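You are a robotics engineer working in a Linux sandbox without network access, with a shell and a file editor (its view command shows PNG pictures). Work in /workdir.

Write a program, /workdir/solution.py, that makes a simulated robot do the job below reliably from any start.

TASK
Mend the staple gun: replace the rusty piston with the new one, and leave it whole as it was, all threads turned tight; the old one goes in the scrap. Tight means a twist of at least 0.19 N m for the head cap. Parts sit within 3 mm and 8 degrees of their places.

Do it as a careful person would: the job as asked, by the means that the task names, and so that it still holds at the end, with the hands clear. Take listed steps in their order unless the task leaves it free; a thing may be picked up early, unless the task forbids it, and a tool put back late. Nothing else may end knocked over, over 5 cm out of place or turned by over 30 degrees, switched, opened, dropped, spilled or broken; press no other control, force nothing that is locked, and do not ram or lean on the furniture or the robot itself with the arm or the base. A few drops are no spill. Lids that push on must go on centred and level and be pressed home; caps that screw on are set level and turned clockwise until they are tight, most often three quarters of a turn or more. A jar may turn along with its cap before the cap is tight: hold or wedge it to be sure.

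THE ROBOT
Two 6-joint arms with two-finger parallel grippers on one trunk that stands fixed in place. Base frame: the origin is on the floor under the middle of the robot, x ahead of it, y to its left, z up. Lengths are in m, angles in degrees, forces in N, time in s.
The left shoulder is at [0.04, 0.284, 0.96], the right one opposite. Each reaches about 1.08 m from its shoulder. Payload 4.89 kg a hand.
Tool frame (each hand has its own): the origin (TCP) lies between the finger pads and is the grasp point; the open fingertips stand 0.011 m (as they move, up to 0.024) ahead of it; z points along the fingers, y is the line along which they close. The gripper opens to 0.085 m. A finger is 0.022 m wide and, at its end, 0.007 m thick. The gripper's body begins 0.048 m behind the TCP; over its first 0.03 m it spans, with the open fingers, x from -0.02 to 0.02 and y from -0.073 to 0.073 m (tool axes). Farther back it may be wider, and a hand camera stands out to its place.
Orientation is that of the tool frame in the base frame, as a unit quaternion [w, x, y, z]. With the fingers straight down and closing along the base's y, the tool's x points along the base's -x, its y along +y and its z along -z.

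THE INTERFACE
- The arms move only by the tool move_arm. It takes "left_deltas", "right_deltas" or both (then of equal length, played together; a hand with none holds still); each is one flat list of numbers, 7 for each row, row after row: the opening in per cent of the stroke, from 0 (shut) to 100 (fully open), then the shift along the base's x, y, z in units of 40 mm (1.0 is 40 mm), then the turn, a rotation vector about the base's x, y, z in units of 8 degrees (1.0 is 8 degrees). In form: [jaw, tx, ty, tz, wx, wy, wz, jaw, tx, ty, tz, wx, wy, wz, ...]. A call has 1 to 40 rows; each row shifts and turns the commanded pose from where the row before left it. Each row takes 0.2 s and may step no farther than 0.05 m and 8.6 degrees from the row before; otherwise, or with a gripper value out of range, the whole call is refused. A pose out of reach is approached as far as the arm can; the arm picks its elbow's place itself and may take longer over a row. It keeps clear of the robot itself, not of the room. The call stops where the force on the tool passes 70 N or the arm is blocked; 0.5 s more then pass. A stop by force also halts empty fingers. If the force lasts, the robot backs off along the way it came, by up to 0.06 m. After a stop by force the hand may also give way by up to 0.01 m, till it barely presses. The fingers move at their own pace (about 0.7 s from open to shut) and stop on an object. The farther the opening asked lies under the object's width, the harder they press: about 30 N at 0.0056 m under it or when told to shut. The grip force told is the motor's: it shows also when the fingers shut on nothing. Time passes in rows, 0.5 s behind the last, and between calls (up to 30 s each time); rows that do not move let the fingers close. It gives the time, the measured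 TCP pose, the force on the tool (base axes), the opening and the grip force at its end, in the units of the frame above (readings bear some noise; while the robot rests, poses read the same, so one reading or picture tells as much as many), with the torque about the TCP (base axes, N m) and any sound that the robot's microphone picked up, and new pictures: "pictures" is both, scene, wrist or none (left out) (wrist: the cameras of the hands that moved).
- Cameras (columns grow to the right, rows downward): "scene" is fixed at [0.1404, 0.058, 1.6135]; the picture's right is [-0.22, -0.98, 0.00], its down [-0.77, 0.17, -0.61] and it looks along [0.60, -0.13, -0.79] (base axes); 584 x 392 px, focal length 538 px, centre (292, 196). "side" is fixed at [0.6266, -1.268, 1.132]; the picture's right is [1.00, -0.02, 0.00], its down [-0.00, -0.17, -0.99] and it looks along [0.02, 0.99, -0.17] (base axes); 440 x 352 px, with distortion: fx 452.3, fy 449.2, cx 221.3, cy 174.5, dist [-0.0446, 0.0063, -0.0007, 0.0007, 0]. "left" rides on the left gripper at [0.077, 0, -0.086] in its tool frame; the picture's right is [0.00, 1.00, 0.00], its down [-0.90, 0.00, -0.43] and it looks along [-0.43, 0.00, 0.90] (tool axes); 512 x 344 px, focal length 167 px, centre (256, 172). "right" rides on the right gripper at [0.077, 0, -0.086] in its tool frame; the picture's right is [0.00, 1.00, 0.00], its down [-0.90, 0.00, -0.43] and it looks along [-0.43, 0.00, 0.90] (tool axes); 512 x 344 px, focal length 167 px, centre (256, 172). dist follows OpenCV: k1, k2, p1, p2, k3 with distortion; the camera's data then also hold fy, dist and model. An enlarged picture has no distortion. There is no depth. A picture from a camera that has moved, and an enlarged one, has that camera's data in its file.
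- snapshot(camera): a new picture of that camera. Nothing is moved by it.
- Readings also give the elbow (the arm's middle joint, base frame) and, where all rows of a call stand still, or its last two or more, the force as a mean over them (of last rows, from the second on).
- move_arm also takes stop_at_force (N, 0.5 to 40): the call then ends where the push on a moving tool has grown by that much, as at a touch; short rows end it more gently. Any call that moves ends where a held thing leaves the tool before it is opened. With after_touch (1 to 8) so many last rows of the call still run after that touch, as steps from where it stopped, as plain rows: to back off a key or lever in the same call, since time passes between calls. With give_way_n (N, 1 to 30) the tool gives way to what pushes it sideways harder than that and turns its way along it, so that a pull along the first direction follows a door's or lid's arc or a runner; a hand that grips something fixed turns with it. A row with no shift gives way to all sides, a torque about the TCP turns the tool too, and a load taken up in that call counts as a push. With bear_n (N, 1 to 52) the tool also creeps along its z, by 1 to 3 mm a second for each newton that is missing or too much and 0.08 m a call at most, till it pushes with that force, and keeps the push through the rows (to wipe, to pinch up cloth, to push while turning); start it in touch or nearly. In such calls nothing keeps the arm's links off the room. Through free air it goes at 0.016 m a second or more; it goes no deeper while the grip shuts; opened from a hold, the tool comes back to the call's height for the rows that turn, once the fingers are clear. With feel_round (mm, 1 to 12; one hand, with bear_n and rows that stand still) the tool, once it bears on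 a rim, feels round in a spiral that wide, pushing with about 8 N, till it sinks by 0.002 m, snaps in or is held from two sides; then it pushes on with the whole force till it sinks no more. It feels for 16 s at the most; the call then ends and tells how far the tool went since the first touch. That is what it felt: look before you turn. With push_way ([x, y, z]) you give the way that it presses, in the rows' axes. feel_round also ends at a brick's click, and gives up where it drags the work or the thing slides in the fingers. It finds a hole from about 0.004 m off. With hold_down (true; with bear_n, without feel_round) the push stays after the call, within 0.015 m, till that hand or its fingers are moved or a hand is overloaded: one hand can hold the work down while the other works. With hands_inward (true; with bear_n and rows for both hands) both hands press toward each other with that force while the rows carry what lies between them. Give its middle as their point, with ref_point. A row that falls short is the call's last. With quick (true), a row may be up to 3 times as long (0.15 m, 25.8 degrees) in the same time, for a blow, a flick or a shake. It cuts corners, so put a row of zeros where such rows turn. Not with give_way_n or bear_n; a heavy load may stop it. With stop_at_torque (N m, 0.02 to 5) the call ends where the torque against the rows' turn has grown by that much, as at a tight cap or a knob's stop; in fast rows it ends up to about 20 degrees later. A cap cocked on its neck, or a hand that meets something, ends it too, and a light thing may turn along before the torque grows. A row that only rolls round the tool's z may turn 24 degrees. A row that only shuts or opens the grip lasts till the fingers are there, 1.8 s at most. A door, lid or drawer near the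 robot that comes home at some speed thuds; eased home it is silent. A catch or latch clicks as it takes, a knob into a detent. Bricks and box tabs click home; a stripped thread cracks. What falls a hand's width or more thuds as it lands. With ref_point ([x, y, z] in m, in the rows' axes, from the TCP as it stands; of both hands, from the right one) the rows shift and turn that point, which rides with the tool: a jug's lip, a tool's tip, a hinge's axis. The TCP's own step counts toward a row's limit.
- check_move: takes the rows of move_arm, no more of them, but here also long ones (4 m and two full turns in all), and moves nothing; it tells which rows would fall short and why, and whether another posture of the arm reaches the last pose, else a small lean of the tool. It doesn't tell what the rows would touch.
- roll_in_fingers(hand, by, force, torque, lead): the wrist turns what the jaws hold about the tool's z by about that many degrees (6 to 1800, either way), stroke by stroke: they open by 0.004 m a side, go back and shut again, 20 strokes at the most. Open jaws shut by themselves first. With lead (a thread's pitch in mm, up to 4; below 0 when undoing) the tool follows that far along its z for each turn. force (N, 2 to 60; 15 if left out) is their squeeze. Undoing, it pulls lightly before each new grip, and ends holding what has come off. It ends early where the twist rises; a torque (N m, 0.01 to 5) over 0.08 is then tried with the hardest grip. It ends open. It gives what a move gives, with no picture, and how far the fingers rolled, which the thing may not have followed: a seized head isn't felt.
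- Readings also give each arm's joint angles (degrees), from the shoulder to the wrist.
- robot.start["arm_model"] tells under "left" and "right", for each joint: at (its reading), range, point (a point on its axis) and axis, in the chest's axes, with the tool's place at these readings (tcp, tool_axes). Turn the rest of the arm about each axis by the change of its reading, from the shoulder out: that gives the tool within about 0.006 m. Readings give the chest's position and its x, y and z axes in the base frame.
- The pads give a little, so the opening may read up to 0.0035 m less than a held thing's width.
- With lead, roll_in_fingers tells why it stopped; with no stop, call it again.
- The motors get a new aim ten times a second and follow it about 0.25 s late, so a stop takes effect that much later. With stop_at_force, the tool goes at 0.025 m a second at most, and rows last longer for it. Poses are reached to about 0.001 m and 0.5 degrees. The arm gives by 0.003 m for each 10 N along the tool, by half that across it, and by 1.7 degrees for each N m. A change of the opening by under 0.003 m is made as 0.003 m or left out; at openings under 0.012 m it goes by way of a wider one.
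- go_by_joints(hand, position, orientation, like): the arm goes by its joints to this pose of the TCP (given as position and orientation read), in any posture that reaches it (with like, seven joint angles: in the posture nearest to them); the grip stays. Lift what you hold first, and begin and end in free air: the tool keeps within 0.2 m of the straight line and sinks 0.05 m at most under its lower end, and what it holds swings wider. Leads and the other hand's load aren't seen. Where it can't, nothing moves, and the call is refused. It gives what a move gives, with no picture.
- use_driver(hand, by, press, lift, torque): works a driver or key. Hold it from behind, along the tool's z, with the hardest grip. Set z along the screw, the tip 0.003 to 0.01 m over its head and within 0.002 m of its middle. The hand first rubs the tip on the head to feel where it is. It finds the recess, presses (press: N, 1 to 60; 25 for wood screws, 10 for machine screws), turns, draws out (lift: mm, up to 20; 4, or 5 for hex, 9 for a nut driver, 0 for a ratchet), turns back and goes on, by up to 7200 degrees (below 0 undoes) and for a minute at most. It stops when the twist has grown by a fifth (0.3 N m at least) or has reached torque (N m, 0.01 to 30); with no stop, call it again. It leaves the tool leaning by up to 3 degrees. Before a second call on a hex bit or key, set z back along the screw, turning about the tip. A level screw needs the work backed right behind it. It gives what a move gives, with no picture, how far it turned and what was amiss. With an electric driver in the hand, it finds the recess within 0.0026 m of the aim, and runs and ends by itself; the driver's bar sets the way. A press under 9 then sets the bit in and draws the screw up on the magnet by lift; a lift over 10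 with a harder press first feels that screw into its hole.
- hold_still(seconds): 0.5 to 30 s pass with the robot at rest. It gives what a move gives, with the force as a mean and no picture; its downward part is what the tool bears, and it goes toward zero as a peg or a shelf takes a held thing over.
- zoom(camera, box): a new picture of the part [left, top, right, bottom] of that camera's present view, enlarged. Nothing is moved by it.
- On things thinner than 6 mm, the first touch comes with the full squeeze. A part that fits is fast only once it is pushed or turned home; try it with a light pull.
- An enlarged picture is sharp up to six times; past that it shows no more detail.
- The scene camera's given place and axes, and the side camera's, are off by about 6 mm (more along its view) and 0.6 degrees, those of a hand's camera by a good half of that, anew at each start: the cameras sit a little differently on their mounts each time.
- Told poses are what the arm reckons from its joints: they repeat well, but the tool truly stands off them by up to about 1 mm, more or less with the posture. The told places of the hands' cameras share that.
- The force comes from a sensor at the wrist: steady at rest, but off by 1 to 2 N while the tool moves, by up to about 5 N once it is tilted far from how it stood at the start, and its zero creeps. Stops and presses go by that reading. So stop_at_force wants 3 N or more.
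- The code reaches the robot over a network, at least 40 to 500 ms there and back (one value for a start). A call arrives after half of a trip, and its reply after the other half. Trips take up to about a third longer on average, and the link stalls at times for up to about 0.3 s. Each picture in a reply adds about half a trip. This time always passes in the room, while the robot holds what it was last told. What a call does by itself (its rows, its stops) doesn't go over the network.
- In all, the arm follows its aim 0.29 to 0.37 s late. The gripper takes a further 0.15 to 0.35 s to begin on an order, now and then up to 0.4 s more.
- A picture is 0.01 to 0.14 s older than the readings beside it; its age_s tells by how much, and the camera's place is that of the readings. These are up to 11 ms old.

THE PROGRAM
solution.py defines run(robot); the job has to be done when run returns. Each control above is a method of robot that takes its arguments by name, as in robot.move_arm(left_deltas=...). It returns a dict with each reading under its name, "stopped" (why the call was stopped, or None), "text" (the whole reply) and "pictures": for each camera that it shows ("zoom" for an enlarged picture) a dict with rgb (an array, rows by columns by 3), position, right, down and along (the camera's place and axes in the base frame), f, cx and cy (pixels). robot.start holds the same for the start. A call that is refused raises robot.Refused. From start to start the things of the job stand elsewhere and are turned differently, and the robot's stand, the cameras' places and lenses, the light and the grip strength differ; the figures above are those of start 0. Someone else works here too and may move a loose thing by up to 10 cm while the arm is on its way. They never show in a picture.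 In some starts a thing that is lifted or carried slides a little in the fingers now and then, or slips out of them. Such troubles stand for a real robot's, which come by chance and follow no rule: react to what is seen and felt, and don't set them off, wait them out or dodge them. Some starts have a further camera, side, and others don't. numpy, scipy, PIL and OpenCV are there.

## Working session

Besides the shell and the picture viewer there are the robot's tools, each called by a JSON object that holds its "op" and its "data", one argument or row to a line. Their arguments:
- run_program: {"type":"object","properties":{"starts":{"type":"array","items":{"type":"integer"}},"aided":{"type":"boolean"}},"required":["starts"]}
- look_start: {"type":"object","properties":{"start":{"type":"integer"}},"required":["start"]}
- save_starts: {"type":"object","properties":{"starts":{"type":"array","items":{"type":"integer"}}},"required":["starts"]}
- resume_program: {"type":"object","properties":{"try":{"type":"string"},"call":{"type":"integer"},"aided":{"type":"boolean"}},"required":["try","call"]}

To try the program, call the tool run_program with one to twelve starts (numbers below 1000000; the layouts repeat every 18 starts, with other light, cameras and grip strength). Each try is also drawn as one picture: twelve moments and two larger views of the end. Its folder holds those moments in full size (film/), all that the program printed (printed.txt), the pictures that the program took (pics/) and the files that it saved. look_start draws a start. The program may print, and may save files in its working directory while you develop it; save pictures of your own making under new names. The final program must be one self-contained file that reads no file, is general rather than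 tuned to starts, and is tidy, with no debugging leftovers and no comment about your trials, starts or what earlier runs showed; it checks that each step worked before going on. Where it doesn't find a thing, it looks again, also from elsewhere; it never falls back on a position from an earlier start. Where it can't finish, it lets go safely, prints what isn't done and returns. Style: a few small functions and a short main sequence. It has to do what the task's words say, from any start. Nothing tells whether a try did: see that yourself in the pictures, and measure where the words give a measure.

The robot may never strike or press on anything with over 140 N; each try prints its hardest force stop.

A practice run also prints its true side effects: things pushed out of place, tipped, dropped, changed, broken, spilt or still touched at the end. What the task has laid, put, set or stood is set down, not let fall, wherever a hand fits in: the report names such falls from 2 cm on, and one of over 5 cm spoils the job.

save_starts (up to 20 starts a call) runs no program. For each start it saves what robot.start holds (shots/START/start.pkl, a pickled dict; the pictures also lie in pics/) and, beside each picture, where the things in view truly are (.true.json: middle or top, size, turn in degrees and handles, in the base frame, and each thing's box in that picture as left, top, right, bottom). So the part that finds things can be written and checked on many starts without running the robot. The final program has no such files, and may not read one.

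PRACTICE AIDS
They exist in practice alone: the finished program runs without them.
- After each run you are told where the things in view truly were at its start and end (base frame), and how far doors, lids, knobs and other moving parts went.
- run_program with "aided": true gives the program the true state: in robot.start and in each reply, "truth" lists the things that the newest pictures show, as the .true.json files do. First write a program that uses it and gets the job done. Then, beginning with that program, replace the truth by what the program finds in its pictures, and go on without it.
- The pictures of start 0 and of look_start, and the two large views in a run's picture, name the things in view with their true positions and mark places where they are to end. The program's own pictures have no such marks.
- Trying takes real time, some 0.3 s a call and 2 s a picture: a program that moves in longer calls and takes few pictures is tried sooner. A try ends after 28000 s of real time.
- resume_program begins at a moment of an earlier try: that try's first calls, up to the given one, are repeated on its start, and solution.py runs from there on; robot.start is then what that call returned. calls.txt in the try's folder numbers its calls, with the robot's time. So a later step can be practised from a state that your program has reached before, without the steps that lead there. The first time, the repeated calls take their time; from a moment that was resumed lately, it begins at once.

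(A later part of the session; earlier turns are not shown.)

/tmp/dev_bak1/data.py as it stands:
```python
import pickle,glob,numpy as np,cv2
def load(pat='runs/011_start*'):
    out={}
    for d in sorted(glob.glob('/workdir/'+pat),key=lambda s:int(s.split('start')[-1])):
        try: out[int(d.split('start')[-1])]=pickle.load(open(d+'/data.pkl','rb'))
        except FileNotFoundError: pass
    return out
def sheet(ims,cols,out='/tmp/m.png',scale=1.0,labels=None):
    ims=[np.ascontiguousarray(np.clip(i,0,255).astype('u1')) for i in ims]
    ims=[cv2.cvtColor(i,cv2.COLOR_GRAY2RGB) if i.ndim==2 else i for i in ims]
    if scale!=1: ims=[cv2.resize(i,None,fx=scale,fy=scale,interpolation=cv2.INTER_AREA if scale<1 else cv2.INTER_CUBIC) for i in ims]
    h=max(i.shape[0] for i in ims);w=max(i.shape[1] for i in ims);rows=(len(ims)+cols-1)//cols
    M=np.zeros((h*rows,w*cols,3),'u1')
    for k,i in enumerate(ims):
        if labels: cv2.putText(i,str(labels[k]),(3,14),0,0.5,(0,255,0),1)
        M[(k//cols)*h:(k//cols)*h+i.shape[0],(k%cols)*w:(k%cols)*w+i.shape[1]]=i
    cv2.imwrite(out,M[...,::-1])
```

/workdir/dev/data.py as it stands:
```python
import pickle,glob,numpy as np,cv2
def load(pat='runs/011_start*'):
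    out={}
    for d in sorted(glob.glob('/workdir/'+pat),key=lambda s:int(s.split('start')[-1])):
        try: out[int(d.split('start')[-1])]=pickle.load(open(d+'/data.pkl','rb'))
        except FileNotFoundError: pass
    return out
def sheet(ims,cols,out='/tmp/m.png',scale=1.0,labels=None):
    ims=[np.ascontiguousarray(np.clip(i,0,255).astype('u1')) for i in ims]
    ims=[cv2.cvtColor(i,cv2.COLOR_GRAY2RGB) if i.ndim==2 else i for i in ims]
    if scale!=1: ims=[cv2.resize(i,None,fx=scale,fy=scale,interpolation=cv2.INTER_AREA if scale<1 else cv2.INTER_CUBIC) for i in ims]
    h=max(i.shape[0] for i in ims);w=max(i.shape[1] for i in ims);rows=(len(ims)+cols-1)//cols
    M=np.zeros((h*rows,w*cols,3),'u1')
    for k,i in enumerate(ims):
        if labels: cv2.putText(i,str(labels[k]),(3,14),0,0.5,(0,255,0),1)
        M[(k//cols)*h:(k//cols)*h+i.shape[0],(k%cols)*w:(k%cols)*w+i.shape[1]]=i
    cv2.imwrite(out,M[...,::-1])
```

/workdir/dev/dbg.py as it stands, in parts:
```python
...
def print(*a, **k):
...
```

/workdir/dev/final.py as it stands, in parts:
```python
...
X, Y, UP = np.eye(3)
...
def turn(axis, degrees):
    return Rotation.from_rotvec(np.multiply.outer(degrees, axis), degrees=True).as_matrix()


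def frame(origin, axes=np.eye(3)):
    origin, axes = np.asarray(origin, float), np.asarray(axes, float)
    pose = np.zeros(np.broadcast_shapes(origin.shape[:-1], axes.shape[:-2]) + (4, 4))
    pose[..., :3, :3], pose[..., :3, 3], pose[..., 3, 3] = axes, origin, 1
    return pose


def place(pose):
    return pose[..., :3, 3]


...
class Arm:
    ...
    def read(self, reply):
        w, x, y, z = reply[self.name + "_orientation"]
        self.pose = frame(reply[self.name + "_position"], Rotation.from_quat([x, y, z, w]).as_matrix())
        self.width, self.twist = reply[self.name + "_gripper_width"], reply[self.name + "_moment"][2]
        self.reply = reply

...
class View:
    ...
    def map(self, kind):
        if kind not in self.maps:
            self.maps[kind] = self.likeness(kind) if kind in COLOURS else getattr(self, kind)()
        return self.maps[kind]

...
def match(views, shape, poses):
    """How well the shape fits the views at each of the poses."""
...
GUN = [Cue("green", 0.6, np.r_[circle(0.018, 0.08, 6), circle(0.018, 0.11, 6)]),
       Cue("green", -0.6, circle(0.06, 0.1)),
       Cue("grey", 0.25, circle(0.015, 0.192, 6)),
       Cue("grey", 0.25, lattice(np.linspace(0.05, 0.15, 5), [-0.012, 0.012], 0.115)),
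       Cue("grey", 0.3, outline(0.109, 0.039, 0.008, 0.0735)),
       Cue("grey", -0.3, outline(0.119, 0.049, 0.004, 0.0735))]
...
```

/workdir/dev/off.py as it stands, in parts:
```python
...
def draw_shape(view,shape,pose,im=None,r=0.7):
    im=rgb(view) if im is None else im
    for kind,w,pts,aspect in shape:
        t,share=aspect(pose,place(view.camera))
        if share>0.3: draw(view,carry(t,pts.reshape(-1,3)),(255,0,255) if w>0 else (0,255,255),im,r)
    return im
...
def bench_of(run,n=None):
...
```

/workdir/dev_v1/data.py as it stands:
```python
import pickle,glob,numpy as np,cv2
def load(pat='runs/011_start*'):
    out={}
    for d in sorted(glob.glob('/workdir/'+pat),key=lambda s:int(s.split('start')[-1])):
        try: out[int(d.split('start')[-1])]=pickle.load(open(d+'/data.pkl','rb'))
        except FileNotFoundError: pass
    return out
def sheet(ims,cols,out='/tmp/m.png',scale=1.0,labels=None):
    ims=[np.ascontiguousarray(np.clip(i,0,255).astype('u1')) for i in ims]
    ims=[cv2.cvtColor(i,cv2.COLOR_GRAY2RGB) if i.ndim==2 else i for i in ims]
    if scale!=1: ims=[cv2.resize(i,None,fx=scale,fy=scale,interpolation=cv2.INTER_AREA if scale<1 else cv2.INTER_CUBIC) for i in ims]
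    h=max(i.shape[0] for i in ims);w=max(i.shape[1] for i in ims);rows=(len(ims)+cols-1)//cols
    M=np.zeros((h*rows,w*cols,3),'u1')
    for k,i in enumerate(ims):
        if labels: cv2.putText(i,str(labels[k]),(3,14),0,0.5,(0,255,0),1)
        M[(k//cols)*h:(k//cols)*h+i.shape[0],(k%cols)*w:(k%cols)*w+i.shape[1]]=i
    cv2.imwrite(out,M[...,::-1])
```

```bash
cd /workdir && grep -n "calibrate" runs/046_start7011/log.txt; awk '/^  (8[3-9]|9[0-3]) /{p=1} /^  94 /{p=0} p' runs/046_start7011/log.txt | cut -c1-230; echo ....; grep -n "check_grip new" runs/046_start7011/log.txt | head -12;  awk '/check_grip new/{c++} c==2' runs/046_start7011/log.txt | head -40 | cut -c1-170
```

```text
22:#29 calibrate  [ 0.4583 -0.4101  0.7411] tilt 180.0 scores [0.79 0.69 0.75 0.67 0.72]
  83 t184 r n1 j82 [ 0.3686 -0.2994  0.8101] F [ 0.4  1.  -0.1] Mz 0.0 w 0.07 g 0.1
#83 plan valve right table [ 0.3883 -0.6601  0.7511] tilt 0 lean 24 merit 0.053 ways 26 cpu 5
  84 t191 r n2 j60 [ 0.3685 -0.2994  0.8104] F [0.1 0.8 0. ] Mz 0.01 w 0.0511 g 0.2
  85 t194 r n10 j60 [ 0.4652 -0.4103  0.9544] F [-0.6  1.5 -1. ] Mz 0.1 w 0.0511 g 0.1
     truth head valve [0.458, -0.41, 0.903] -90.0 0 
     truth valve spring [0.458, -0.41, 0.918] -90.0 0 
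#86 confirm valve [ 0.4585 -0.4099  0.9011] tilt 0.0 scores [0.89]
  87 t195 r n1 j60 [ 0.4652 -0.4099  0.9491] F [-0.6  1.4 -1.1] Mz 0.1 w 0.0511 g 0.1
  88 t198 r n8 j60 _force=6 [ 0.4656 -0.4102  0.9191] F [-0.6  1.6 -1.2] Mz 0.1 w 0.0511 g 0.1
  89 t200 r n2 j31 [ 0.4656 -0.4101  0.9191] F [-0.8  1.8 -1. ] Mz 0.11 w 0.0339 g 37.6
     truth head valve [0.458, -0.41, 0.904] -90.0 0 [ 0.9 -0.  16.9]
     truth valve spring [0.458, -0.409, 0.918] -90.0 0 [6.5 1.  4.1]
  90 t203 r n12 j31 [ 0.4065 -0.6215  0.8562] F [-1.8  0.4  0.3] Mz 0.07 w 0.0339 g 38.0 stops so far: 1, the hardest at 70 N stopped in row 11 (right hand): the force on the tool passed its limit at 70 N (the readin
     truth head valve [0.4, -0.618, 0.84] -115.0 1 [ 0.4  0.2 17.8]
     truth valve spring [0.4, -0.619, 0.855] -115.0 1 [ 5.9 -0.5  3.8]
#90 !!! Trouble: the right arm was stopped: stopped in row 11 (right hand): the force on the tool passed its limit at 70 N (the readings are from after the stop); the commanded pose is now the measured one
  91 t208 r n20 j31 _force=15 [ 0.4062 -0.6209  0.9555] F [-0.7  1.7 -2.2] Mz 0.07 w 0.0339 g 38.2 stops so far: 1, the hardest at 70 N
     truth head valve [0.4, -0.617, 0.94] -115.0 1 [ 0.6  0.7 17.1]
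     truth valve spring [0.399, -0.619, 0.954] -115.0 1 [ 6.1 -1.4  4.2]
  92 t211 r n8 j31 [ 0.413  -0.5524  1.1701] F [-0.2  0.2 -0.8] Mz 0.03 w 0.0339 g 38.3 stops so far: 1, the hardest at 70 N
     truth head valve [0.413, -0.552, 1.153] -131.0 24 [ 0.2  0.2 17.1]
     truth valve spring [0.408, -0.549, 1.166] -131.0 24 [ 6.  -0.8  4.1]
     truth rusty piston [0.458, -0.41, 0.855] -90.0 0 
  95 t214 r n6 j31 [ 0.4097 -0.4123  1.1701] F [-0.3 -0.5 -0.6] Mz 0.03 w 0.0339 g 38.0 stops so far: 1, the hardest at 70 N
     truth head valve [0.41, -0.412, 1.153] -111.0 24 [-0.2  0.4 17.1]
     truth valve spring [0.403, -0.411, 1.166] -111.0 24 
  98 t217 r n6 j31 [ 0.4068 -0.2725  1.1701] F [ 0.4  0.1 -0.6] Mz 0.01 w 0.0339 g 38.2 stops so far: 1, the hardest at 70 N
     truth head valve [0.407, -0.272, 1.153] -88.0 24 [-0.2  0.4 17.1]
     truth valve spring [0.4, -0.273, 1.166] -88.0 24 [ 6.8 -0.3  4.1]
#100 overview   scores []
  101 t222 r n9 j31 [ 0.4652 -0.3141  0.9263] F [-0.5  0.4 -0.1] Mz 0.02 w 0.0339 g 38.2 stops so far: 1, the hardest at 70 N
     truth head valve [0.465, -0.314, 0.909] -60.0 24 [ 0.2  0.2 17.3]
     truth valve spring [0.458, -0.317, 0.922] -61.0 24 [7.7 1.1 4.3]
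  103 t224 r n6 j31 [ 0.4058 -0.2098  0.9268] F [0.1 0.  0. ] Mz 0.02 w 0.0339 g 38.0 stops so far: 1, the hardest at 70 N
#104 find_near cap True [ 0.3679 -0.2992  0.7661] tilt 0.0 scores [0.87 0.87 0.42 0.42 0.58 0.58]
  105 t230 r n10 j31 [ 0.5356 -0.4711  1.0454] F [-0.2  0.4 -0.5] Mz 0.03 w 0.0339 g 38.0 stops so far: 1, the hardest at 70 N
  107 t232 r n6 j31 [ 0.5352 -0.3508  1.0447] F [-0.7 -0.1 -0.1] Mz 0.02 w 0.0339 g 38.2 stops so far: 1, the hardest at 70 N
#108 find_near rusty piston True [ 0.4586 -0.4094  0.8851] tilt 0.0 scores [0.84 0.85 0.85]
  109 t236 r n4 j31 [ 0.5586 -0.3678  0.9825] F [ 0.   0.4 -0.6] Mz 0.02 w 0.0339 g 37.9 stops so far: 1, the hardest at 70 N
  111 t239 r n6 j31 [ 0.5584 -0.2477  0.9835] F [-0.2  0.2 -0.9] Mz 0.03 w 0.0339 g 37.7 stops so far: 1, the hardest at 70 N
#112 find_near new piston True [ 0.4821 -0.3079  0.8231] tilt 0.0 scores [0.83 0.84 0.84]
#112 plan valve right table [ 0.4283 -0.1801  0.7511] tilt 0 lean 24 merit 0.063 ways 1 cpu 0
  113 t244 r n11 j31 [ 0.4317 -0.1737  0.7878] F [-0.4  0.6 -0.8] Mz 0.06 w 0.0339 g 37.8 stops so far: 1, the hardest at 70 N
  114 t249 r n31 j31 _force=4.0 [ 0.4318 -0.174   0.7695] F [ 0.   0.7 -0.1] Mz 0.03 w 0.0339 g 37.6 stops so far: 1, the hardest at 70 N stopped in row 20 (right hand): touch
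  115 t251 r n2 j60 [ 0.4318 -0.174   0.7695] F [ 0.   0.8 -0.3] Mz 0.04 w 0.0508 g 0.1 stops so far: 1, the hardest at 70 N
  116 t252 r n1 j60 [ 0.4316 -0.1738  0.804 ] F [-0.2  1.1 -1.1] Mz 0.05 w 0.0508 g 0.1 stops so far: 1, the hardest at 70 N
#116 plan rusty piston right tray [ 0.4917 -0.8022  0.759 ] tilt 83 lean 45 merit 0.016 ways 26 cpu 5
  117 t259 r n2 j35 [ 0.4314 -0.1736  0.8039] F [-0.2  1.  -1.5] Mz 0.05 w 0.0301 g 0.1 stops so far: 1, the hardest at 70 N
  118 t264 r n17 j35 [ 0.4486 -0.4153  0.9526] F [ 1.1 -1.2  0.2] Mz 0.21 w 0.0301 g 0.0 stops so far: 1, the hardest at 70 N
  119 t266 r n9 j35 _force=6 [ 0.4484 -0.4151  0.9173] F [ 1.2 -1.2  0.6] Mz 0.25 w 0.0301 g 0.1 stops so far: 1, the hardest at 70 N
  120 t268 r n2 j0 [ 0.4485 -0.4151  0.9174] F [ 1.3 -1.5  0.9] Mz 0.25 w 0.014 g 38.8 stops so far: 1, the hardest at 70 N
     truth rusty piston [0.458, -0.409, 0.855] -90.0 0 [36.3  0.7 52. ]
  121 t274 r n23 j0 [ 0.5167 -0.8182  0.8197] F [-1.2  2.  -2. ] Mz 0.1 w 0.014 g 38.4 stops so far: 1, the hardest at 70 N
     truth rusty piston [0.466, -0.786, 0.8] -126.0 83 [35.4  0.7 52.4]
     truth beige swatch [0.598, -1.18, 0.756] -90.0 0 
     truth brown swatch [0.423, -1.18, 0.756] -90.0 0 
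#122 confirm tray [ 0.4752 -0.7941  0.7411] tilt 180.0 scores [0.84]
  123 t276 r n3 j0 [ 0.5148 -0.8195  0.8091] F [-0.5  2.  -2. ] Mz 0.13 w 0.014 g 38.5 stops so far: 1, the hardest at 70 N
     truth rusty piston [0.464, -0.787, 0.79] -126.0 83 [36.   0.8 52. ]
  124 t283 r n40 j0 _force=4.0 [ 0.5148 -0.8196  0.7735] F [-0.4  2.2 -1. ] Mz 0.16 w 0.014 g 38.9 stops so far: 1, the hardest at 70 N stopped in row 33 (right hand): touch
     truth rusty piston [0.464, -0.787, 0.754] -125.0 83 [35.7  0.9 52.4]
     truth ribbed board [0.511, -1.268, 0.747] -90.0 0 
  125 t285 r n2 j35 [ 0.5148 -0.8197  0.7735] F [-0.2  2.  -1.9] Mz 0.16 w 0.0297 g 0.1 stops so far: 1, the hardest at 70 N
     truth rusty piston [0.464, -0.786, 0.754] -126.0 83 [36.1  1.8 52.8]
  126 t286 r n1 j35 [ 0.5149 -0.8196  0.8078] F [-0.6  2.  -1.9] Mz 0.12 w 0.0297 g 0.1 stops so far: 1, the hardest at 70 N
#127 confirm rusty piston [ 0.4897 -0.801   0.759 ] tilt 83.0 scores [0.84]
  128 t291 r n17 j35 [ 0.4824 -0.307   0.8902] F [0.3 0.3 0.3] Mz 0.04 w 0.0297 g 0.1 stops so far: 1, the hardest at 70 N
#129 confirm new piston [ 0.4816 -0.3082  0.8231] tilt 0.0 scores [0.85]
  130 t293 r n1 j35 [ 0.4812 -0.308   0.8843] F [-0.2  0.3  0. ] Mz 0.03 w 0.0297 g 0.0 stops so far: 1, the hardest at 70 N
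  131 t295 r n8 j35 _force=6 [ 0.4819 -0.3077  0.8538] F [-0.2  0.4  0.4] Mz 0.03 w 0.0297 g 0.0 stops so far: 1, the hardest at 70 N
  132 t297 r n2 j0 [ 0.482  -0.3077  0.854 ] F [-0.5  0.3  0.6] Mz 0.03 w 0.014 g 38.9 stops so far: 1, the hardest at 70 N
     truth new piston [0.481, -0.307, 0.793] -6.0 0 [ 0.9  0.2 61. ]
  133 t300 r n8 j0 [ 0.4584 -0.4096  1.0128] F [-0.3  0.  -0.3] Mz 0.03 w 0.014 g 39.1 stops so far: 1, the hardest at 70 N
     truth new piston [0.458, -0.409, 0.952] -1.0 0 [ 0.2  0.2 60.8]
#134 check_grip new piston [ 0.4579 -0.4097  0.9814] tilt 0.9 scores [1.1  1.16 0.19]
  135 t303 r n1 j0 [ 0.459  -0.4102  1.0096] F [-0.1  0.3 -0.5] Mz 0.01 w 0.014 g 39.1 stops so far: 1, the hardest at 70 N
     truth new piston [0.458, -0.41, 0.948] -6.0 1 [ 0.2  0.5 61.6]
  136 t304 r n1 j0 [ 0.4593 -0.4103  1.0041] F [-0.5  0.4 -0.2] Mz 0.03 w 0.014 g 38.7 stops so far: 1, the hardest at 70 N
     truth new piston [0.458, -0.41, 0.943] -6.0 1 [ 0.5  0.5 61.1]
  137 t309 r n40 j0 _force=4.0 [ 0.4599 -0.4098  0.9607] F [-0.1  0.7  0.3] Mz 0.02 w 0.014 g 39.0 stops so far: 1, the hardest at 70 N stopped in row 21 (right hand): touch
     truth new piston [0.459, -0.41, 0.899] -6.0 1 [ 0.1 -0.  61.7]
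  138 t310 r n1 j0 [ 0.4607 -0.4096  0.9633] F [-0.3  0.1 -0.3] Mz 0.01 w 0.014 g 38.5 stops so far: 1, the hardest at 70 N
     truth new piston [0.459, -0.409, 0.902] -6.0 1 [ 0.9  0.7 61.3]
  139 t312 r n29 j0 _force=4.0 [ 0.4609 -0.4098  0.9604] F [0.3 0.4 0.4] Mz 0.03 w 0.014 g 38.4 stops so far: 1, the hardest at 70 N stopped in row 4 (right hand): touch
     truth new piston [0.46, -0.41, 0.899] -6.0 1 [ 0.2  0.1 61.4]
  140 t313 r n1 j0 [ 0.4598 -0.4089  0.9632] F [-0.2  0.5 -1. ] Mz 0.02 w 0.014 g 38.9 stops so far: 1, the hardest at 70 N
     truth new piston [0.459, -0.409, 0.902] -6.0 1 [-0.1  0.1 61.2]
  141 t315 r n29 j0 _force=4.0 [ 0.4602 -0.4094  0.9602] F [0.3 0.3 0.5] Mz 0.02 w 0.014 g 38.7 stops so far: 1, the hardest at 70 N stopped in row 4 (right hand): touch
     truth new piston [0.459, -0.409, 0.899] -6.0 1 [ 0.5  0.7 61.2]
  142 t316 r n1 j0 [ 0.4584 -0.408   0.9633] F [ 0.2  0.4 -1.3] Mz 0.02 w 0.014 g 38.4 stops so far: 1, the hardest at 70 N
     truth new piston [0.457, -0.408, 0.902] -6.0 1 [ 0.5  0.1 61.3]
  143 t317 r n29 j0 _force=4.0 [ 0.4589 -0.4087  0.9603] F [ 0.2  0.1 -0.4] Mz 0.02 w 0.014 g 38.8 stops so far: 1, the hardest at 70 N stopped in row 4 (right hand): touch
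     truth new piston [0.458, -0.409, 0.899] -6.0 1 [ 0.2  0.4 61.3]
  144 t318 r n1 j0 [ 0.4581 -0.4096  0.9635] F [ 0.2  0.7 -0.8] Mz 0.02 w 0.014 g 38.3 stops so far: 1, the hardest at 70 N
     truth new piston [0.457, -0.409, 0.902] -6.0 1 [ 0.3  0.5 61.5]
  145 t320 r n29 j0 _force=4.0 [ 0.4585 -0.4099  0.9605] F [0.6 0.5 0.1] Mz 0.02 w 0.014 g 38.7 stops so far: 1, the hardest at 70 N stopped in row 4 (right hand): touch
     truth new piston [0.457, -0.41, 0.899] -6.0 1 [ 0.7 -0.2 61.5]
  146 t321 r n1 j0 [ 0.4584 -0.41    0.9635] F [ 0.2  0.5 -1. ] Mz 0.02 w 0.014 g 38.7 stops so far: 1, the hardest at 70 N
     truth new piston [0.457, -0.41, 0.902] -6.0 1 [ 0.5 -0.1 61.5]
  147 t323 r n29 j0 _force=4.0 [ 0.4586 -0.4106  0.9603] F [ 0.   0.4 -0.2] Mz 0.03 w 0.014 g 39.1 stops so far: 1, the hardest at 70 N stopped in row 4 (right hand): touch
     truth new piston [0.457, -0.41, 0.899] -6.0 1 [ 1.   0.2 61.3]
  148 t324 r n1 j0 [ 0.4601 -0.411   0.9631] F [-0.5  0.3 -0.9] Mz 0.03 w 0.014 g 38.5 stops so far: 1, the hardest at 70 N
     truth new piston [0.458, -0.411, 0.902] -6.0 1 [ 1.   0.1 61.1]
  149 t326 r n29 j0 _force=4.0 [ 0.4609 -0.4105  0.9604] F [0.1 1.4 1.1] Mz 0.04 w 0.014 g 38.9 stops so far: 1, the hardest at 70 N stopped in row 4 (right hand): touch
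     truth new piston [0.459, -0.41, 0.899] -6.0 1 [ 1.   0.5 61.4]
  150 t327 r n2 j0 [ 0.4596 -0.4113  1.0017] F [ 0.1  0.1 -1.5] Mz 0.01 w 0.014 g 38.8 stops so far: 1, the hardest at 70 N
     truth new piston [0.458, -0.411, 0.941] -6.0 2 [ 0.7  0.3 60.7]
  151 t328 r n3 j0 [ 0.4593 -0.4098  1.0131] F [ 0.2  1.3 -0.9] Mz 0.0 w 0.014 g 38.6 stops so far: 1, the hardest at 70 N
     truth new piston [0.458, -0.41, 0.952] -6.0 1 [ 0.3 -0.2 61.1]
#152 check_grip new piston [ 0.4581 -0.41    0.9814] tilt 0.6 scores [1.16 1.17 0.19]
  153 t332 r n1 j0 [ 0.4592 -0.41    1.0101] F [ 0.   0.4 -0.7] Mz 0.02 w 0.014 g 38.9 stops so far: 1, the hardest at 70 N
     truth new piston [0.458, -0.409, 0.949] -5.0 1 [ 1.1  1.  61.1]
  154 t333 r n1 j0 [ 0.4593 -0.4099  1.0047] F [ 0.3  0.3 -1.1] Mz 0.02 w 0.014 g 39.3 stops so far: 1, the hardest at 70 N
     truth new piston [0.458, -0.41, 0.944] -5.0 1 [ 1.  -0.1 60.7]
  155 t338 r n40 j0 _force=4.0 [ 0.4591 -0.4098  0.9605] F [ 0.5 -0.5  0.2] Mz 0.02 w 0.014 g 38.6 stops so far: 1, the hardest at 70 N stopped in row 21 (right hand): touch
     truth new piston [0.458, -0.41, 0.899] -5.0 1 [ 1.  -0.1 61.5]
  156 t339 r n1 j0 [ 0.4622 -0.4096  0.9633] F [ 0.2 -0.1 -1.1] Mz 0.0 w 0.014 g 39.1 stops so far: 1, the hardest at 70 N
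     truth new piston [0.461, -0.409, 0.902] -5.0 1 [ 0.9  0.6 61.3]
  157 t341 r n29 j0 _force=4.0 [ 0.4621 -0.4101  0.9604] F [-0.2 -0.2  0.5] Mz 0.03 w 0.014 g 39.0 stops so far: 1, the hardest at 70 N stopped in row 4 (right hand): touch
     truth new piston [0.461, -0.41, 0.899] -5.0 1 [ 0.9  0.3 61.4]
  158 t342 r n1 j0 [ 0.4603 -0.4073  0.9634] F [-0.1  0.1 -0.8] Mz 0.02 w 0.014 g 38.9 stops so far: 1, the hardest at 70 N
     truth new piston [0.459, -0.407, 0.903] -5.0 1 [ 1.1  0.3 60.4]
  159 t343 r n29 j0 _force=4.0 [ 0.4604 -0.4081  0.962 ] F [ 0.   0.  -0.4] Mz 0.02 w 0.014 g 38.5 stops so far: 1, the hardest at 70 N stopped in row 3 (right hand): touch
     truth new piston [0.459, -0.408, 0.901] -5.0 1 [ 1.2  0.3 61. ]
  160 t344 r n1 j0 [ 0.4582 -0.4076  0.9652] F [ 0.5  0.  -0.9] Mz 0.02 w 0.014 g 39.1 stops so far: 1, the hardest at 70 N
     truth new piston [0.457, -0.408, 0.904] -5.0 1 [ 0.9 -0.1 61.2]
  161 t346 r n30 j0 _force=4.0 [ 0.4581 -0.4087  0.9603] F [ 0.3 -1.   0.3] Mz 0.04 w 0.014 g 39.1 stops so far: 1, the hardest at 70 N stopped in row 5 (right hand): touch
     truth new piston [0.457, -0.409, 0.899] -5.0 1 [ 1.   0.2 61.3]
  162 t347 r n1 j0 [ 0.4568 -0.4103  0.9635] F [ 0.5  0.3 -0.9] Mz 0.02 w 0.014 g 38.3 stops so far: 1, the hardest at 70 N
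     truth new piston [0.456, -0.41, 0.902] -5.0 1 [ 0.6  0.6 61.5]
  163 t349 r n29 j0 _force=4.0 [ 0.4567 -0.4096  0.9605] F [ 0.6  0.1 -0.1] Mz 0.03 w 0.014 g 39.0 stops so far: 1, the hardest at 70 N stopped in row 4 (right hand): touch
     truth new piston [0.456, -0.41, 0.899] -5.0 1 [ 0.4 -0.3 61.5]
  164 t350 r n1 j0 [ 0.4578 -0.4117  0.9633] F [ 0.2  0.  -0.9] Mz 0.0 w 0.014 g 38.7 stops so far: 1, the hardest at 70 N
     truth new piston [0.457, -0.412, 0.902] -5.0 1 [ 0.5 -0.2 61.3]
  165 t352 r n29 j0 _force=4.0 [ 0.4577 -0.4107  0.9602] F [0.9 0.8 0.4] Mz 0.02 w 0.014 g 38.9 stops so far: 1, the hardest at 70 N stopped in row 4 (right hand): touch
     truth new piston [0.457, -0.41, 0.899] -5.0 1 [ 0.6  0.8 61.2]
  166 t353 r n1 j0 [ 0.4602 -0.4113  0.9634] F [-0.2  0.2 -0.6] Mz 0.02 w 0.014 g 38.3 stops so far: 1, the hardest at 70 N
     truth new piston [0.459, -0.411, 0.903] -5.0 1 [ 1.   0.4 60.4]
  167 t354 r n29 j0 _force=4.0 [ 0.4603 -0.4107  0.9603] F [0.1 0.8 0.8] Mz 0.02 w 0.014 g 38.7 stops so far: 1, the hardest at 70 N stopped in row 4 (right hand): touch
     truth new piston [0.459, -0.41, 0.899] -5.0 1 [ 1.1  0.6 61.3]
  168 t356 r n2 j0 [ 0.4601 -0.4114  1.0016] F [ 0.2  0.  -1.1] Mz 0.02 w 0.014 g 38.8 stops so far: 1, the hardest at 70 N
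     truth new piston [0.459, -0.411, 0.941] -5.0 1 [ 0.9  0.4 60.6]
  169 t357 r n3 j0 [ 0.4599 -0.41    1.0137] F [-0.4  0.3 -1. ] Mz 0.01 w 0.014 g 38.5 stops so far: 1, the hardest at 70 N
     truth new piston [0.459, -0.409, 0.953] -5.0 1 [ 0.8  1.  60.7]
#170 check_grip new piston [ 0.4589 -0.4104  0.9823] tilt 0.6 scores [1.17 1.18 0.2 ]
  171 t361 r n2 j0 [ 0.4589 -0.4092  1.0092] F [ 0.2  0.1 -0.4] Mz 0.04 w 0.014 g 38.9 stops so far: 1, the hardest at 70 N
     truth new piston [0.458, -0.409, 0.948] 7.0 1 [ 1.1  0.9 61.2]
< truncated lines 149-887 >
...ston [0.46, -0.411, 0.902] -6.0 1 [-0.3  0.7 60.6]
  595 t1089 r n29 j0 _force=4.0 [ 0.4608 -0.4107  0.9599] F [-0.1  1.2  0.2] Mz 0.04 w 0.014 g 38.6 stops so far: 1, the hardest at 70 N stopped in row 4 (right hand): touch
     truth new piston [0.46, -0.41, 0.899] -6.0 1 [ 0.2  0.9 60.9]
  596 t1090 r n2 j0 [ 0.4597 -0.4114  1.    ] F [ 0.5  1.2 -0.7] Mz 0.03 w 0.014 g 38.9 stops so far: 1, the hardest at 70 N
     truth new piston [0.459, -0.411, 0.94] -6.0 1 [ 0.   0.5 60. ]
  597 t1091 r n3 j0 [ 0.4595 -0.4098  1.0124] F [ 0.   0.8 -1.3] Mz 0.03 w 0.014 g 39.0 stops so far: 1, the hardest at 70 N
     truth new piston [0.459, -0.409, 0.952] -6.0 1 [-0.1  0.9 60.4]
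#598 check_grip new piston [ 0.4585 -0.4105  0.9822] tilt 0.6 scores [1.21 1.23 0.2 ]
  599 t1095 r n2 j0 [ 0.4593 -0.4084  1.0085] F [ 0.3  1.  -0.8] Mz 0.02 w 0.014 g 39.1 stops so far: 1, the hardest at 70 N
     truth new piston [0.459, -0.409, 0.948] 7.0 1 [-0.3  0.2 60.5]
  600 t1096 r n1 j0 [ 0.4592 -0.4085  1.0028] F [ 0.1  1.2 -0.6] Mz 0.04 w 0.014 g 38.6 stops so far: 1, the hardest at 70 N
     truth new piston [0.458, -0.409, 0.942] 7.0 1 [ 0.6  0.5 60.8]
  601 t1101 r n40 j0 _force=4.0 [ 0.4598 -0.4088  0.9598] F [-0.2  1.   0.3] Mz 0.04 w 0.014 g 39.3 stops so far: 1, the hardest at 70 N stopped in row 20 (right hand): touch
     truth new piston [0.459, -0.409, 0.899] 7.0 1 [ 0.2  0.8 60.8]
  602 t1102 r n1 j0 [ 0.4598 -0.4088  0.9627] F [-0.2  1.3 -1.3] Mz 0.01 w 0.014 g 38.9 stops so far: 1, the hardest at 70 N
     truth new piston [0.459, -0.409, 0.902] 7.0 1 [ 0.2  0.7 60.7]
  603 t1104 r n29 j0 _force=4.0 [ 0.4601 -0.4087  0.9598] F [ 0.3  0.9 -0.1] Mz 0.03 w 0.014 g 39.0 stops so far: 1, the hardest at 70 N stopped in row 4 (right hand): touch
     truth new piston [0.459, -0.409, 0.899] 7.0 1 [ 0.5  0.8 60.8]
  604 t1105 r n1 j0 [ 0.4599 -0.4074  0.9628] F [ 0.4  1.3 -0.9] Mz 0.01 w 0.014 g 39.0 stops so far: 1, the hardest at 70 N
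     truth new piston [0.459, -0.408, 0.902] 7.0 1 [ 0.3  0.3 60.8]
  605 t1106 r n29 j0 _force=4.0 [ 0.4601 -0.4081  0.9598] F [0.4 0.5 0.3] Mz 0.03 w 0.014 g 38.3 stops so far: 1, the hardest at 70 N stopped in row 4 (right hand): touch
     truth new piston [0.459, -0.409, 0.899] 7.0 2 [ 0.5  0.3 60.8]
  606 t1108 r n1 j0 [ 0.4585 -0.4081  0.9629] F [ 0.   1.4 -0.7] Mz 0.03 w 0.014 g 38.7 stops so far: 1, the hardest at 70 N
     truth new piston [0.458, -0.409, 0.903] 7.0 1 [-0.  -0.  59.9]
  607 t1109 r n29 j0 _force=4.0 [ 0.4586 -0.4085  0.9598] F [-0.2  1.6  0.6] Mz 0.02 w 0.014 g 38.7 stops so far: 1, the hardest at 70 N stopped in row 4 (right hand): touch
     truth new piston [0.458, -0.409, 0.899] 7.0 2 [-0.   0.5 60.8]
  608 t1110 r n1 j0 [ 0.458  -0.4093  0.9627] F [ 0.4  1.  -0.6] Mz 0.02 w 0.014 g 38.4 stops so far: 1, the hardest at 70 N
     truth new piston [0.457, -0.41, 0.902] 7.0 1 [ 0.4  0.2 60.7]
  609 t1112 r n29 j0 _force=4.0 [ 0.4578 -0.4084  0.9598] F [0.3 1.8 0.3] Mz 0.02 w 0.014 g 38.8 stops so far: 1, the hardest at 70 N stopped in row 4 (right hand): touch
     truth new piston [0.457, -0.409, 0.899] 7.0 1 [ 0.2  0.3 60.8]
  610 t1113 r n1 j0 [ 0.4587 -0.4095  0.9629] F [-0.3  1.4 -1.1] Mz 0.02 w 0.014 g 38.8 stops so far: 1, the hardest at 70 N
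     truth new piston [0.458, -0.41, 0.903] 7.0 1 [ 0.1  0.4 59.9]
  611 t1115 r n29 j0 _force=4.0 [ 0.4586 -0.4089  0.9597] F [0.8 1.8 0.1] Mz 0.02 w 0.014 g 38.8 stops so far: 1, the hardest at 70 N stopped in row 4 (right hand): touch
     truth new piston [0.458, -0.409, 0.899] 7.0 1 [-0.   0.8 60.7]
  612 t1116 r n1 j0 [ 0.4595 -0.4098  0.9628] F [ 0.2  1.  -0.8] Mz 0.02 w 0.014 g 39.0 stops so far: 1, the hardest at 70 N
     truth new piston [0.459, -0.41, 0.903] 7.0 1 [-0.1  0.7 59.8]
  613 t1117 r n29 j0 _force=4.0 [ 0.4596 -0.4091  0.9599] F [-0.3  1.4  0.1] Mz 0.02 w 0.014 g 39.0 stops so far: 1, the hardest at 70 N stopped in row 4 (right hand): touch
     truth new piston [0.459, -0.409, 0.899] 7.0 1 [-0.1  0.9 60.9]
  614 t1119 r n2 j0 [ 0.4592 -0.4098  1.0001] F [-0.1  0.6 -1.3] Mz 0.02 w 0.014 g 39.1 stops so far: 1, the hardest at 70 N
     truth new piston [0.459, -0.41, 0.94] 7.0 1 [-0.2  0.4 60.1]
  615 t1120 r n4 j0 [ 0.4595 -0.4098  1.0125] F [ 0.1  1.4 -1.2] Mz 0.02 w 0.014 g 38.5 stops so far: 1, the hardest at 70 N
     truth new piston [0.459, -0.41, 0.952] -6.0 1 [-0.1  0.3 60.5]
#616 check_grip new piston [ 0.4585 -0.4104  0.9822] tilt 0.2 scores [1.24 1.24 0.19]
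  617 t1124 r n2 j0 [ 0.4596 -0.41    1.0079] F [ 0.3  1.4 -0.6] Mz 0.03 w 0.014 g 38.9 stops so far: 1, the hardest at 70 N
     truth new piston [0.459, -0.41, 0.948] -17.0 1 [ 0.1  0.4 59.9]
  618 t1125 r n1 j0 [ 0.4592 -0.4092  1.0028] F [-0.2  1.5 -0.8] Mz 0.04 w 0.014 g 38.7 stops so far: 1, the hardest at 70 N
     truth new piston [0.458, -0.409, 0.943] -17.0 1 [ 0.7  0.4 59.8]
  619 t1130 r n40 j0 _force=4.0 [ 0.4599 -0.41    0.9597] F [-0.5  0.8  0.1] Mz 0.04 w 0.014 g 39.2 stops so far: 1, the hardest at 70 N stopped in row 20 (right hand): touch
     truth new piston [0.459, -0.41, 0.899] -17.0 1 [ 0.3  0.3 60.7]
  620 t1131 r n1 j0 [ 0.4606 -0.4091  0.9626] F [-0.2  1.3 -1.2] Mz 0.03 w 0.014 g 39.4 stops so far: 1, the hardest at 70 N
     truth new piston [0.459, -0.409, 0.902] -17.0 1 [ 1.   0.2 60.6]
  621 t1133 r n29 j0 _force=4.0 [ 0.4605 -0.4096  0.9597] F [-0.1  1.  -0.1] Mz 0.03 w 0.014 g 38.9 stops so far: 1, the hardest at 70 N stopped in row 4 (right hand): touch
     truth new piston [0.46, -0.41, 0.899] -17.0 1 [-0.   0.1 60.7]
  622 t1134 r n1 j0 [ 0.4605 -0.4081  0.9627] F [-0.5  1.  -1.3] Mz 0.02 w 0.014 g 39.1 stops so far: 1, the hardest at 70 N
     truth new piston [0.459, -0.408, 0.902] -17.0 1 [ 0.9  0.2 60.7]
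  623 t1136 r n29 j0 _force=4.0 [ 0.4605 -0.4087  0.9597] F [0.1 1.2 0.4] Mz 0.03 w 0.014 g 38.6 stops so far: 1, the hardest at 70 N stopped in row 4 (right hand): touch
     truth new piston [0.46, -0.409, 0.899] -17.0 1 [ 0.1  0.6 60.7]
  624 t1137 r n1 j0 [ 0.4583 -0.4082  0.9628] F [ 0.   1.2 -0.8] Mz 0.02 w 0.014 g 39.3 stops so far: 1, the hardest at 70 N
     truth new piston [0.458, -0.408, 0.902] -17.0 1 [ 0.3  0.5 60.8]
  625 t1139 r n29 j0 _force=4.0 [ 0.4584 -0.4087  0.9595] F [ 0.1  0.8 -0.1] Mz 0.02 w 0.014 g 38.5 stops so far: 1, the hardest at 70 N stopped in row 4 (right hand): touch
     truth new piston [0.458, -0.409, 0.899] -17.0 1 [ 0.2  0.5 60.5]
  626 t1140 r n1 j0 [ 0.4578 -0.4094  0.9625] F [-0.2  1.3 -1.3] Mz 0.03 w 0.014 g 39.3 stops so far: 1, the hardest at 70 N
     truth new piston [0.457, -0.41, 0.902] -17.0 1 [ 0.1 -0.1 60.5]
  627 t1141 r n29 j0 _force=4.0 [ 0.4579 -0.4094  0.9597] F [0.5 1.8 0. ] Mz 0.02 w 0.014 g 38.9 stops so far: 1, the hardest at 70 N stopped in row 4 (right hand): touch
     truth new piston [0.457, -0.409, 0.899] -17.0 1 [ 0.5  0.8 60.7]
  628 t1142 r n1 j0 [ 0.4595 -0.4108  0.9626] F [ 0.   1.3 -0.8] Mz 0.01 w 0.014 g 38.8 stops so far: 1, the hardest at 70 N
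     truth new piston [0.458, -0.411, 0.902] -17.0 2 [ 0.9  0.  60.6]
  629 t1144 r n29 j0 _force=4.0 [ 0.4597 -0.4105  0.9596] F [-0.6  1.   0.3] Mz 0.04 w 0.014 g 39.0 stops so far: 1, the hardest at 70 N stopped in row 4 (right hand): touch
     truth new piston [0.458, -0.41, 0.899] -17.0 2 [ 1.1  0.3 60.6]
  630 t1145 r n1 j0 [ 0.4598 -0.411   0.9625] F [-0.3  0.9 -1.2] Mz 0.03 w 0.014 g 38.9 stops so far: 1, the hardest at 70 N
     truth new piston [0.459, -0.411, 0.902] -17.0 1 [ 0.6  0.2 60.5]
  631 t1147 r n29 j0 _force=4.0 [ 0.4599 -0.4102  0.9597] F [0.  1.7 0.4] Mz 0.02 w 0.014 g 38.7 stops so far: 1, the hardest at 70 N stopped in row 4 (right hand): touch
     truth new piston [0.459, -0.41, 0.899] -17.0 1 [ 0.7  0.2 60.7]
  632 t1148 r n2 j0 [ 0.4594 -0.4106  1.0004] F [ 0.4  0.8 -1.2] Mz 0.0 w 0.014 g 38.9 stops so far: 1, the hardest at 70 N
     truth new piston [0.459, -0.41, 0.94] -17.0 1 [ 0.3  1.  60.4]
#632 !!! Trouble: the new piston does not go in
  633 t1154 r n21 j0 _force=15 [ 0.4595 -0.411   1.1011] F [ 0.3  1.2 -0.6] Mz 0.02 w 0.014 g 39.0 stops so far: 1, the hardest at 70 N
     truth new piston [0.459, -0.411, 1.041] -17.0 1 [ 0.2  0.4 60.1]
#633 plan new piston right holder [ 0.4801 -0.3085  0.8231] tilt 0 lean 1 merit 0.016 ways 1 cpu 0
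  634 t1156 r n7 j0 [ 0.4809 -0.308   0.9508] F [-0.2  1.2 -0.1] Mz 0.03 w 0.014 g 39.1 stops so far: 1, the hardest at 70 N
     truth new piston [0.48, -0.308, 0.89] -9.0 1 [ 0.6  0.5 60.8]
#635 check_grip new piston [ 0.4796 -0.3088  0.9198] tilt 0.3 scores [1.22 1.27 0.18]
#636 confirm holder [ 0.4808 -0.3082  0.7411] tilt 180.0 scores [0.96]
  637 t1160 r n2 j0 [ 0.4825 -0.3065  0.9477] F [ 0.2  1.1 -0.8] Mz 0.05 w 0.014 g 38.7 stops so far: 1, the hardest at 70 N
     truth new piston [0.482, -0.307, 0.887] 1.0 1 [ 0.6  0.6 60.7]
  638 t1161 r n1 j0 [ 0.4817 -0.3072  0.9421] F [ 0.   0.9 -0.7] Mz 0.01 w 0.014 g 39.0 stops so far: 1, the hardest at 70 N
     truth new piston [0.481, -0.308, 0.882] 1.0 1 [ 0.8  0.3 60.1]
  639 t1170 r n40 j0 _force=4.0 [ 0.4815 -0.3073  0.8536] F [0.4 1.5 0.1] Mz 0.03 w 0.014 g 38.3 stops so far: 1, the hardest at 70 N stopped in row 39 (right hand): touch
     truth new piston [0.481, -0.308, 0.793] 1.0 1 [ 0.6  0.4 60.6]
  640 t1171 r n2 j35 [ 0.4815 -0.3073  0.8536] F [ 0.1  1.5 -0.3] Mz 0.03 w 0.0304 g 0.0 stops so far: 1, the hardest at 70 N
     truth new piston [0.481, -0.307, 0.793] 1.0 0 [ 0.6  1.4 60.6]
  641 t1173 r n1 j35 [ 0.4818 -0.3075  0.889 ] F [-0.4  0.9 -0.7] Mz 0.03 w 0.0304 g 0.1 stops so far: 1, the hardest at 70 N
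#641 !!! Not done: the new piston is not in the gun; the valve is not in the gun; the cap is not in the gun; the cap is not screwed tight
  642 t1174 r n2 j50 [ 0.4818 -0.3076  0.8889] F [-0.2  1.3 -0.6] Mz 0.03 w 0.0423 g 0.1 stops so far: 1, the hardest at 70 N
  643 t1179 r n20 j50 _force=15 [ 0.4815 -0.3074  0.9886] F [-0.3  1.7 -0.9] Mz 0.04 w 0.0423 g 0.1 stops so far: 1, the hardest at 70 N
  644 t1181 r n2 j100 [ 0.4816 -0.3074  0.9884] F [-0.2  1.7 -0.9] Mz 0.04 w 0.0847 g 0.1 stops so far: 1, the hardest at 70 N
  645 t1184 r n11 j100 [ 0.3801 -0.5603  1.2003] F [-0.4  0.9 -1. ] Mz 0.02 w 0.0847 g 0.1 stops so far: 1, the hardest at 70 N
....
40:#46 check_grip new piston [ 0.4816 -0.3057  0.9206] tilt 0.5 scores [1.26 0.95 1.16 1.03 1.27]
162:#134 check_grip new piston [ 0.4579 -0.4097  0.9814] tilt 0.9 scores [1.1  1.16 0.19]
197:#152 check_grip new piston [ 0.4581 -0.41    0.9814] tilt 0.6 scores [1.16 1.17 0.19]
232:#170 check_grip new piston [ 0.4589 -0.4104  0.9823] tilt 0.6 scores [1.17 1.18 0.2 ]
267:#188 check_grip new piston [ 0.458  -0.41    0.9819] tilt 0.6 scores [1.2  1.2  0.21]
334:#228 check_grip new piston [ 0.483  -0.3074  0.9214] tilt 0.5 scores [1.24 1.29 0.22]
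353:#241 check_grip new piston [ 0.458  -0.4106  0.9821] tilt 0.9 scores [1.03 1.13 0.15]
388:#259 check_grip new piston [ 0.458  -0.4107  0.9833] tilt 1.3 scores [1.15 1.17 0.19]
423:#277 check_grip new piston [ 0.4579 -0.4105  0.982 ] tilt 0.7 scores [1.16 1.16 0.19]
458:#295 check_grip new piston [ 0.4578 -0.4101  0.9822] tilt 0.1 scores [1.13 1.13 0.15]
519:#335 check_grip new piston [ 0.4822 -0.3062  0.9211] tilt 1.0 scores [1.24 1.25 0.22]
537:#348 check_grip new piston [ 0.4586 -0.4102  0.9821] tilt 1.0 scores [1.19 1.22 0.2 ]
#134 check_grip new piston [ 0.4579 -0.4097  0.9814] tilt 0.9 scores [1.1  1.16 0.19]
  135 t303 r n1 j0 [ 0.459  -0.4102  1.0096] F [-0.1  0.3 -0.5] Mz 0.01 w 0.014 g 39.1 stops so far: 1, the hardest at 70 N
     truth new piston [0.458, -0.41, 0.948] -6.0 1 [ 0.2  0.5 61.6]
  136 t304 r n1 j0 [ 0.4593 -0.4103  1.0041] F [-0.5  0.4 -0.2] Mz 0.03 w 0.014 g 38.7 stops so far: 1, the hardest at 70 N
     truth new piston [0.458, -0.41, 0.943] -6.0 1 [ 0.5  0.5 61.1]
  137 t309 r n40 j0 _force=4.0 [ 0.4599 -0.4098  0.9607] F [-0.1  0.7  0.3] Mz 0.02 w 0.014 g 39.0 stops so far: 1, the hardest at 70 N stopped in row 21 (right hand): to
     truth new piston [0.459, -0.41, 0.899] -6.0 1 [ 0.1 -0.  61.7]
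  138 t310 r n1 j0 [ 0.4607 -0.4096  0.9633] F [-0.3  0.1 -0.3] Mz 0.01 w 0.014 g 38.5 stops so far: 1, the hardest at 70 N
     truth new piston [0.459, -0.409, 0.902] -6.0 1 [ 0.9  0.7 61.3]
  139 t312 r n29 j0 _force=4.0 [ 0.4609 -0.4098  0.9604] F [0.3 0.4 0.4] Mz 0.03 w 0.014 g 38.4 stops so far: 1, the hardest at 70 N stopped in row 4 (right hand): touch
     truth new piston [0.46, -0.41, 0.899] -6.0 1 [ 0.2  0.1 61.4]
  140 t313 r n1 j0 [ 0.4598 -0.4089  0.9632] F [-0.2  0.5 -1. ] Mz 0.02 w 0.014 g 38.9 stops so far: 1, the hardest at 70 N
     truth new piston [0.459, -0.409, 0.902] -6.0 1 [-0.1  0.1 61.2]
  141 t315 r n29 j0 _force=4.0 [ 0.4602 -0.4094  0.9602] F [0.3 0.3 0.5] Mz 0.02 w 0.014 g 38.7 stops so far: 1, the hardest at 70 N stopped in row 4 (right hand): touch
     truth new piston [0.459, -0.409, 0.899] -6.0 1 [ 0.5  0.7 61.2]
  142 t316 r n1 j0 [ 0.4584 -0.408   0.9633] F [ 0.2  0.4 -1.3] Mz 0.02 w 0.014 g 38.4 stops so far: 1, the hardest at 70 N
     truth new piston [0.457, -0.408, 0.902] -6.0 1 [ 0.5  0.1 61.3]
  143 t317 r n29 j0 _force=4.0 [ 0.4589 -0.4087  0.9603] F [ 0.2  0.1 -0.4] Mz 0.02 w 0.014 g 38.8 stops so far: 1, the hardest at 70 N stopped in row 4 (right hand): tou
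     truth new piston [0.458, -0.409, 0.899] -6.0 1 [ 0.2  0.4 61.3]
  144 t318 r n1 j0 [ 0.4581 -0.4096  0.9635] F [ 0.2  0.7 -0.8] Mz 0.02 w 0.014 g 38.3 stops so far: 1, the hardest at 70 N
     truth new piston [0.457, -0.409, 0.902] -6.0 1 [ 0.3  0.5 61.5]
  145 t320 r n29 j0 _force=4.0 [ 0.4585 -0.4099  0.9605] F [0.6 0.5 0.1] Mz 0.02 w 0.014 g 38.7 stops so far: 1, the hardest at 70 N stopped in row 4 (right hand): touch
     truth new piston [0.457, -0.41, 0.899] -6.0 1 [ 0.7 -0.2 61.5]
  146 t321 r n1 j0 [ 0.4584 -0.41    0.9635] F [ 0.2  0.5 -1. ] Mz 0.02 w 0.014 g 38.7 stops so far: 1, the hardest at 70 N
     truth new piston [0.457, -0.41, 0.902] -6.0 1 [ 0.5 -0.1 61.5]
  147 t323 r n29 j0 _force=4.0 [ 0.4586 -0.4106  0.9603] F [ 0.   0.4 -0.2] Mz 0.03 w 0.014 g 39.1 stops so far: 1, the hardest at 70 N stopped in row 4 (right hand): tou
     truth new piston [0.457, -0.41, 0.899] -6.0 1 [ 1.   0.2 61.3]
  148 t324 r n1 j0 [ 0.4601 -0.411   0.9631] F [-0.5  0.3 -0.9] Mz 0.03 w 0.014 g 38.5 stops so far: 1, the hardest at 70 N
     truth new piston [0.458, -0.411, 0.902] -6.0 1 [ 1.   0.1 61.1]
  149 t326 r n29 j0 _force=4.0 [ 0.4609 -0.4105  0.9604] F [0.1 1.4 1.1] Mz 0.04 w 0.014 g 38.9 stops so far: 1, the hardest at 70 N stopped in row 4 (right hand): touch
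     truth new piston [0.459, -0.41, 0.899] -6.0 1 [ 1.   0.5 61.4]
  150 t327 r n2 j0 [ 0.4596 -0.4113  1.0017] F [ 0.1  0.1 -1.5] Mz 0.01 w 0.014 g 38.8 stops so far: 1, the hardest at 70 N
     truth new piston [0.458, -0.411, 0.941] -6.0 2 [ 0.7  0.3 60.7]
  151 t328 r n3 j0 [ 0.4593 -0.4098  1.0131] F [ 0.2  1.3 -0.9] Mz 0.0 w 0.014 g 38.6 stops so far: 1, the hardest at 70 N
     truth new piston [0.458, -0.41, 0.952] -6.0 1 [ 0.3 -0.2 61.1]
```

```bash
cd /workdir && cat > /tmp/g.py <<'E'
exec(open('/workdir/dev/off.py').read())
b=bench_of('046_start7011',60)
g=b.things['gun']; print(np.degrees(np.arctan2(g[1,0],g[0,0])))
true=frame(place(g),turn(UP,-90))
for P in (g,true):
    print([round(float(match(b.views,[c],P[None])[0]),2) for c in GUN])
ims=[]
for v in b.views:
    ims.append(draw_shape(v,GUN,g,r=1.2))
for v in b.views:
    ims.append(np.dstack([v.map('grey'),v.map('green'),v.map('paper')])*255)
sheet(ims,3,scale=0.85)
E
python3 /tmp/g.py
```

```text
-0.8719875854374993
[0.24, -0.0, 0.25, 0.22, 0.27, -0.17]
[0.2, -0.0, 0.25, 0.25, 0.29, -0.12]
```

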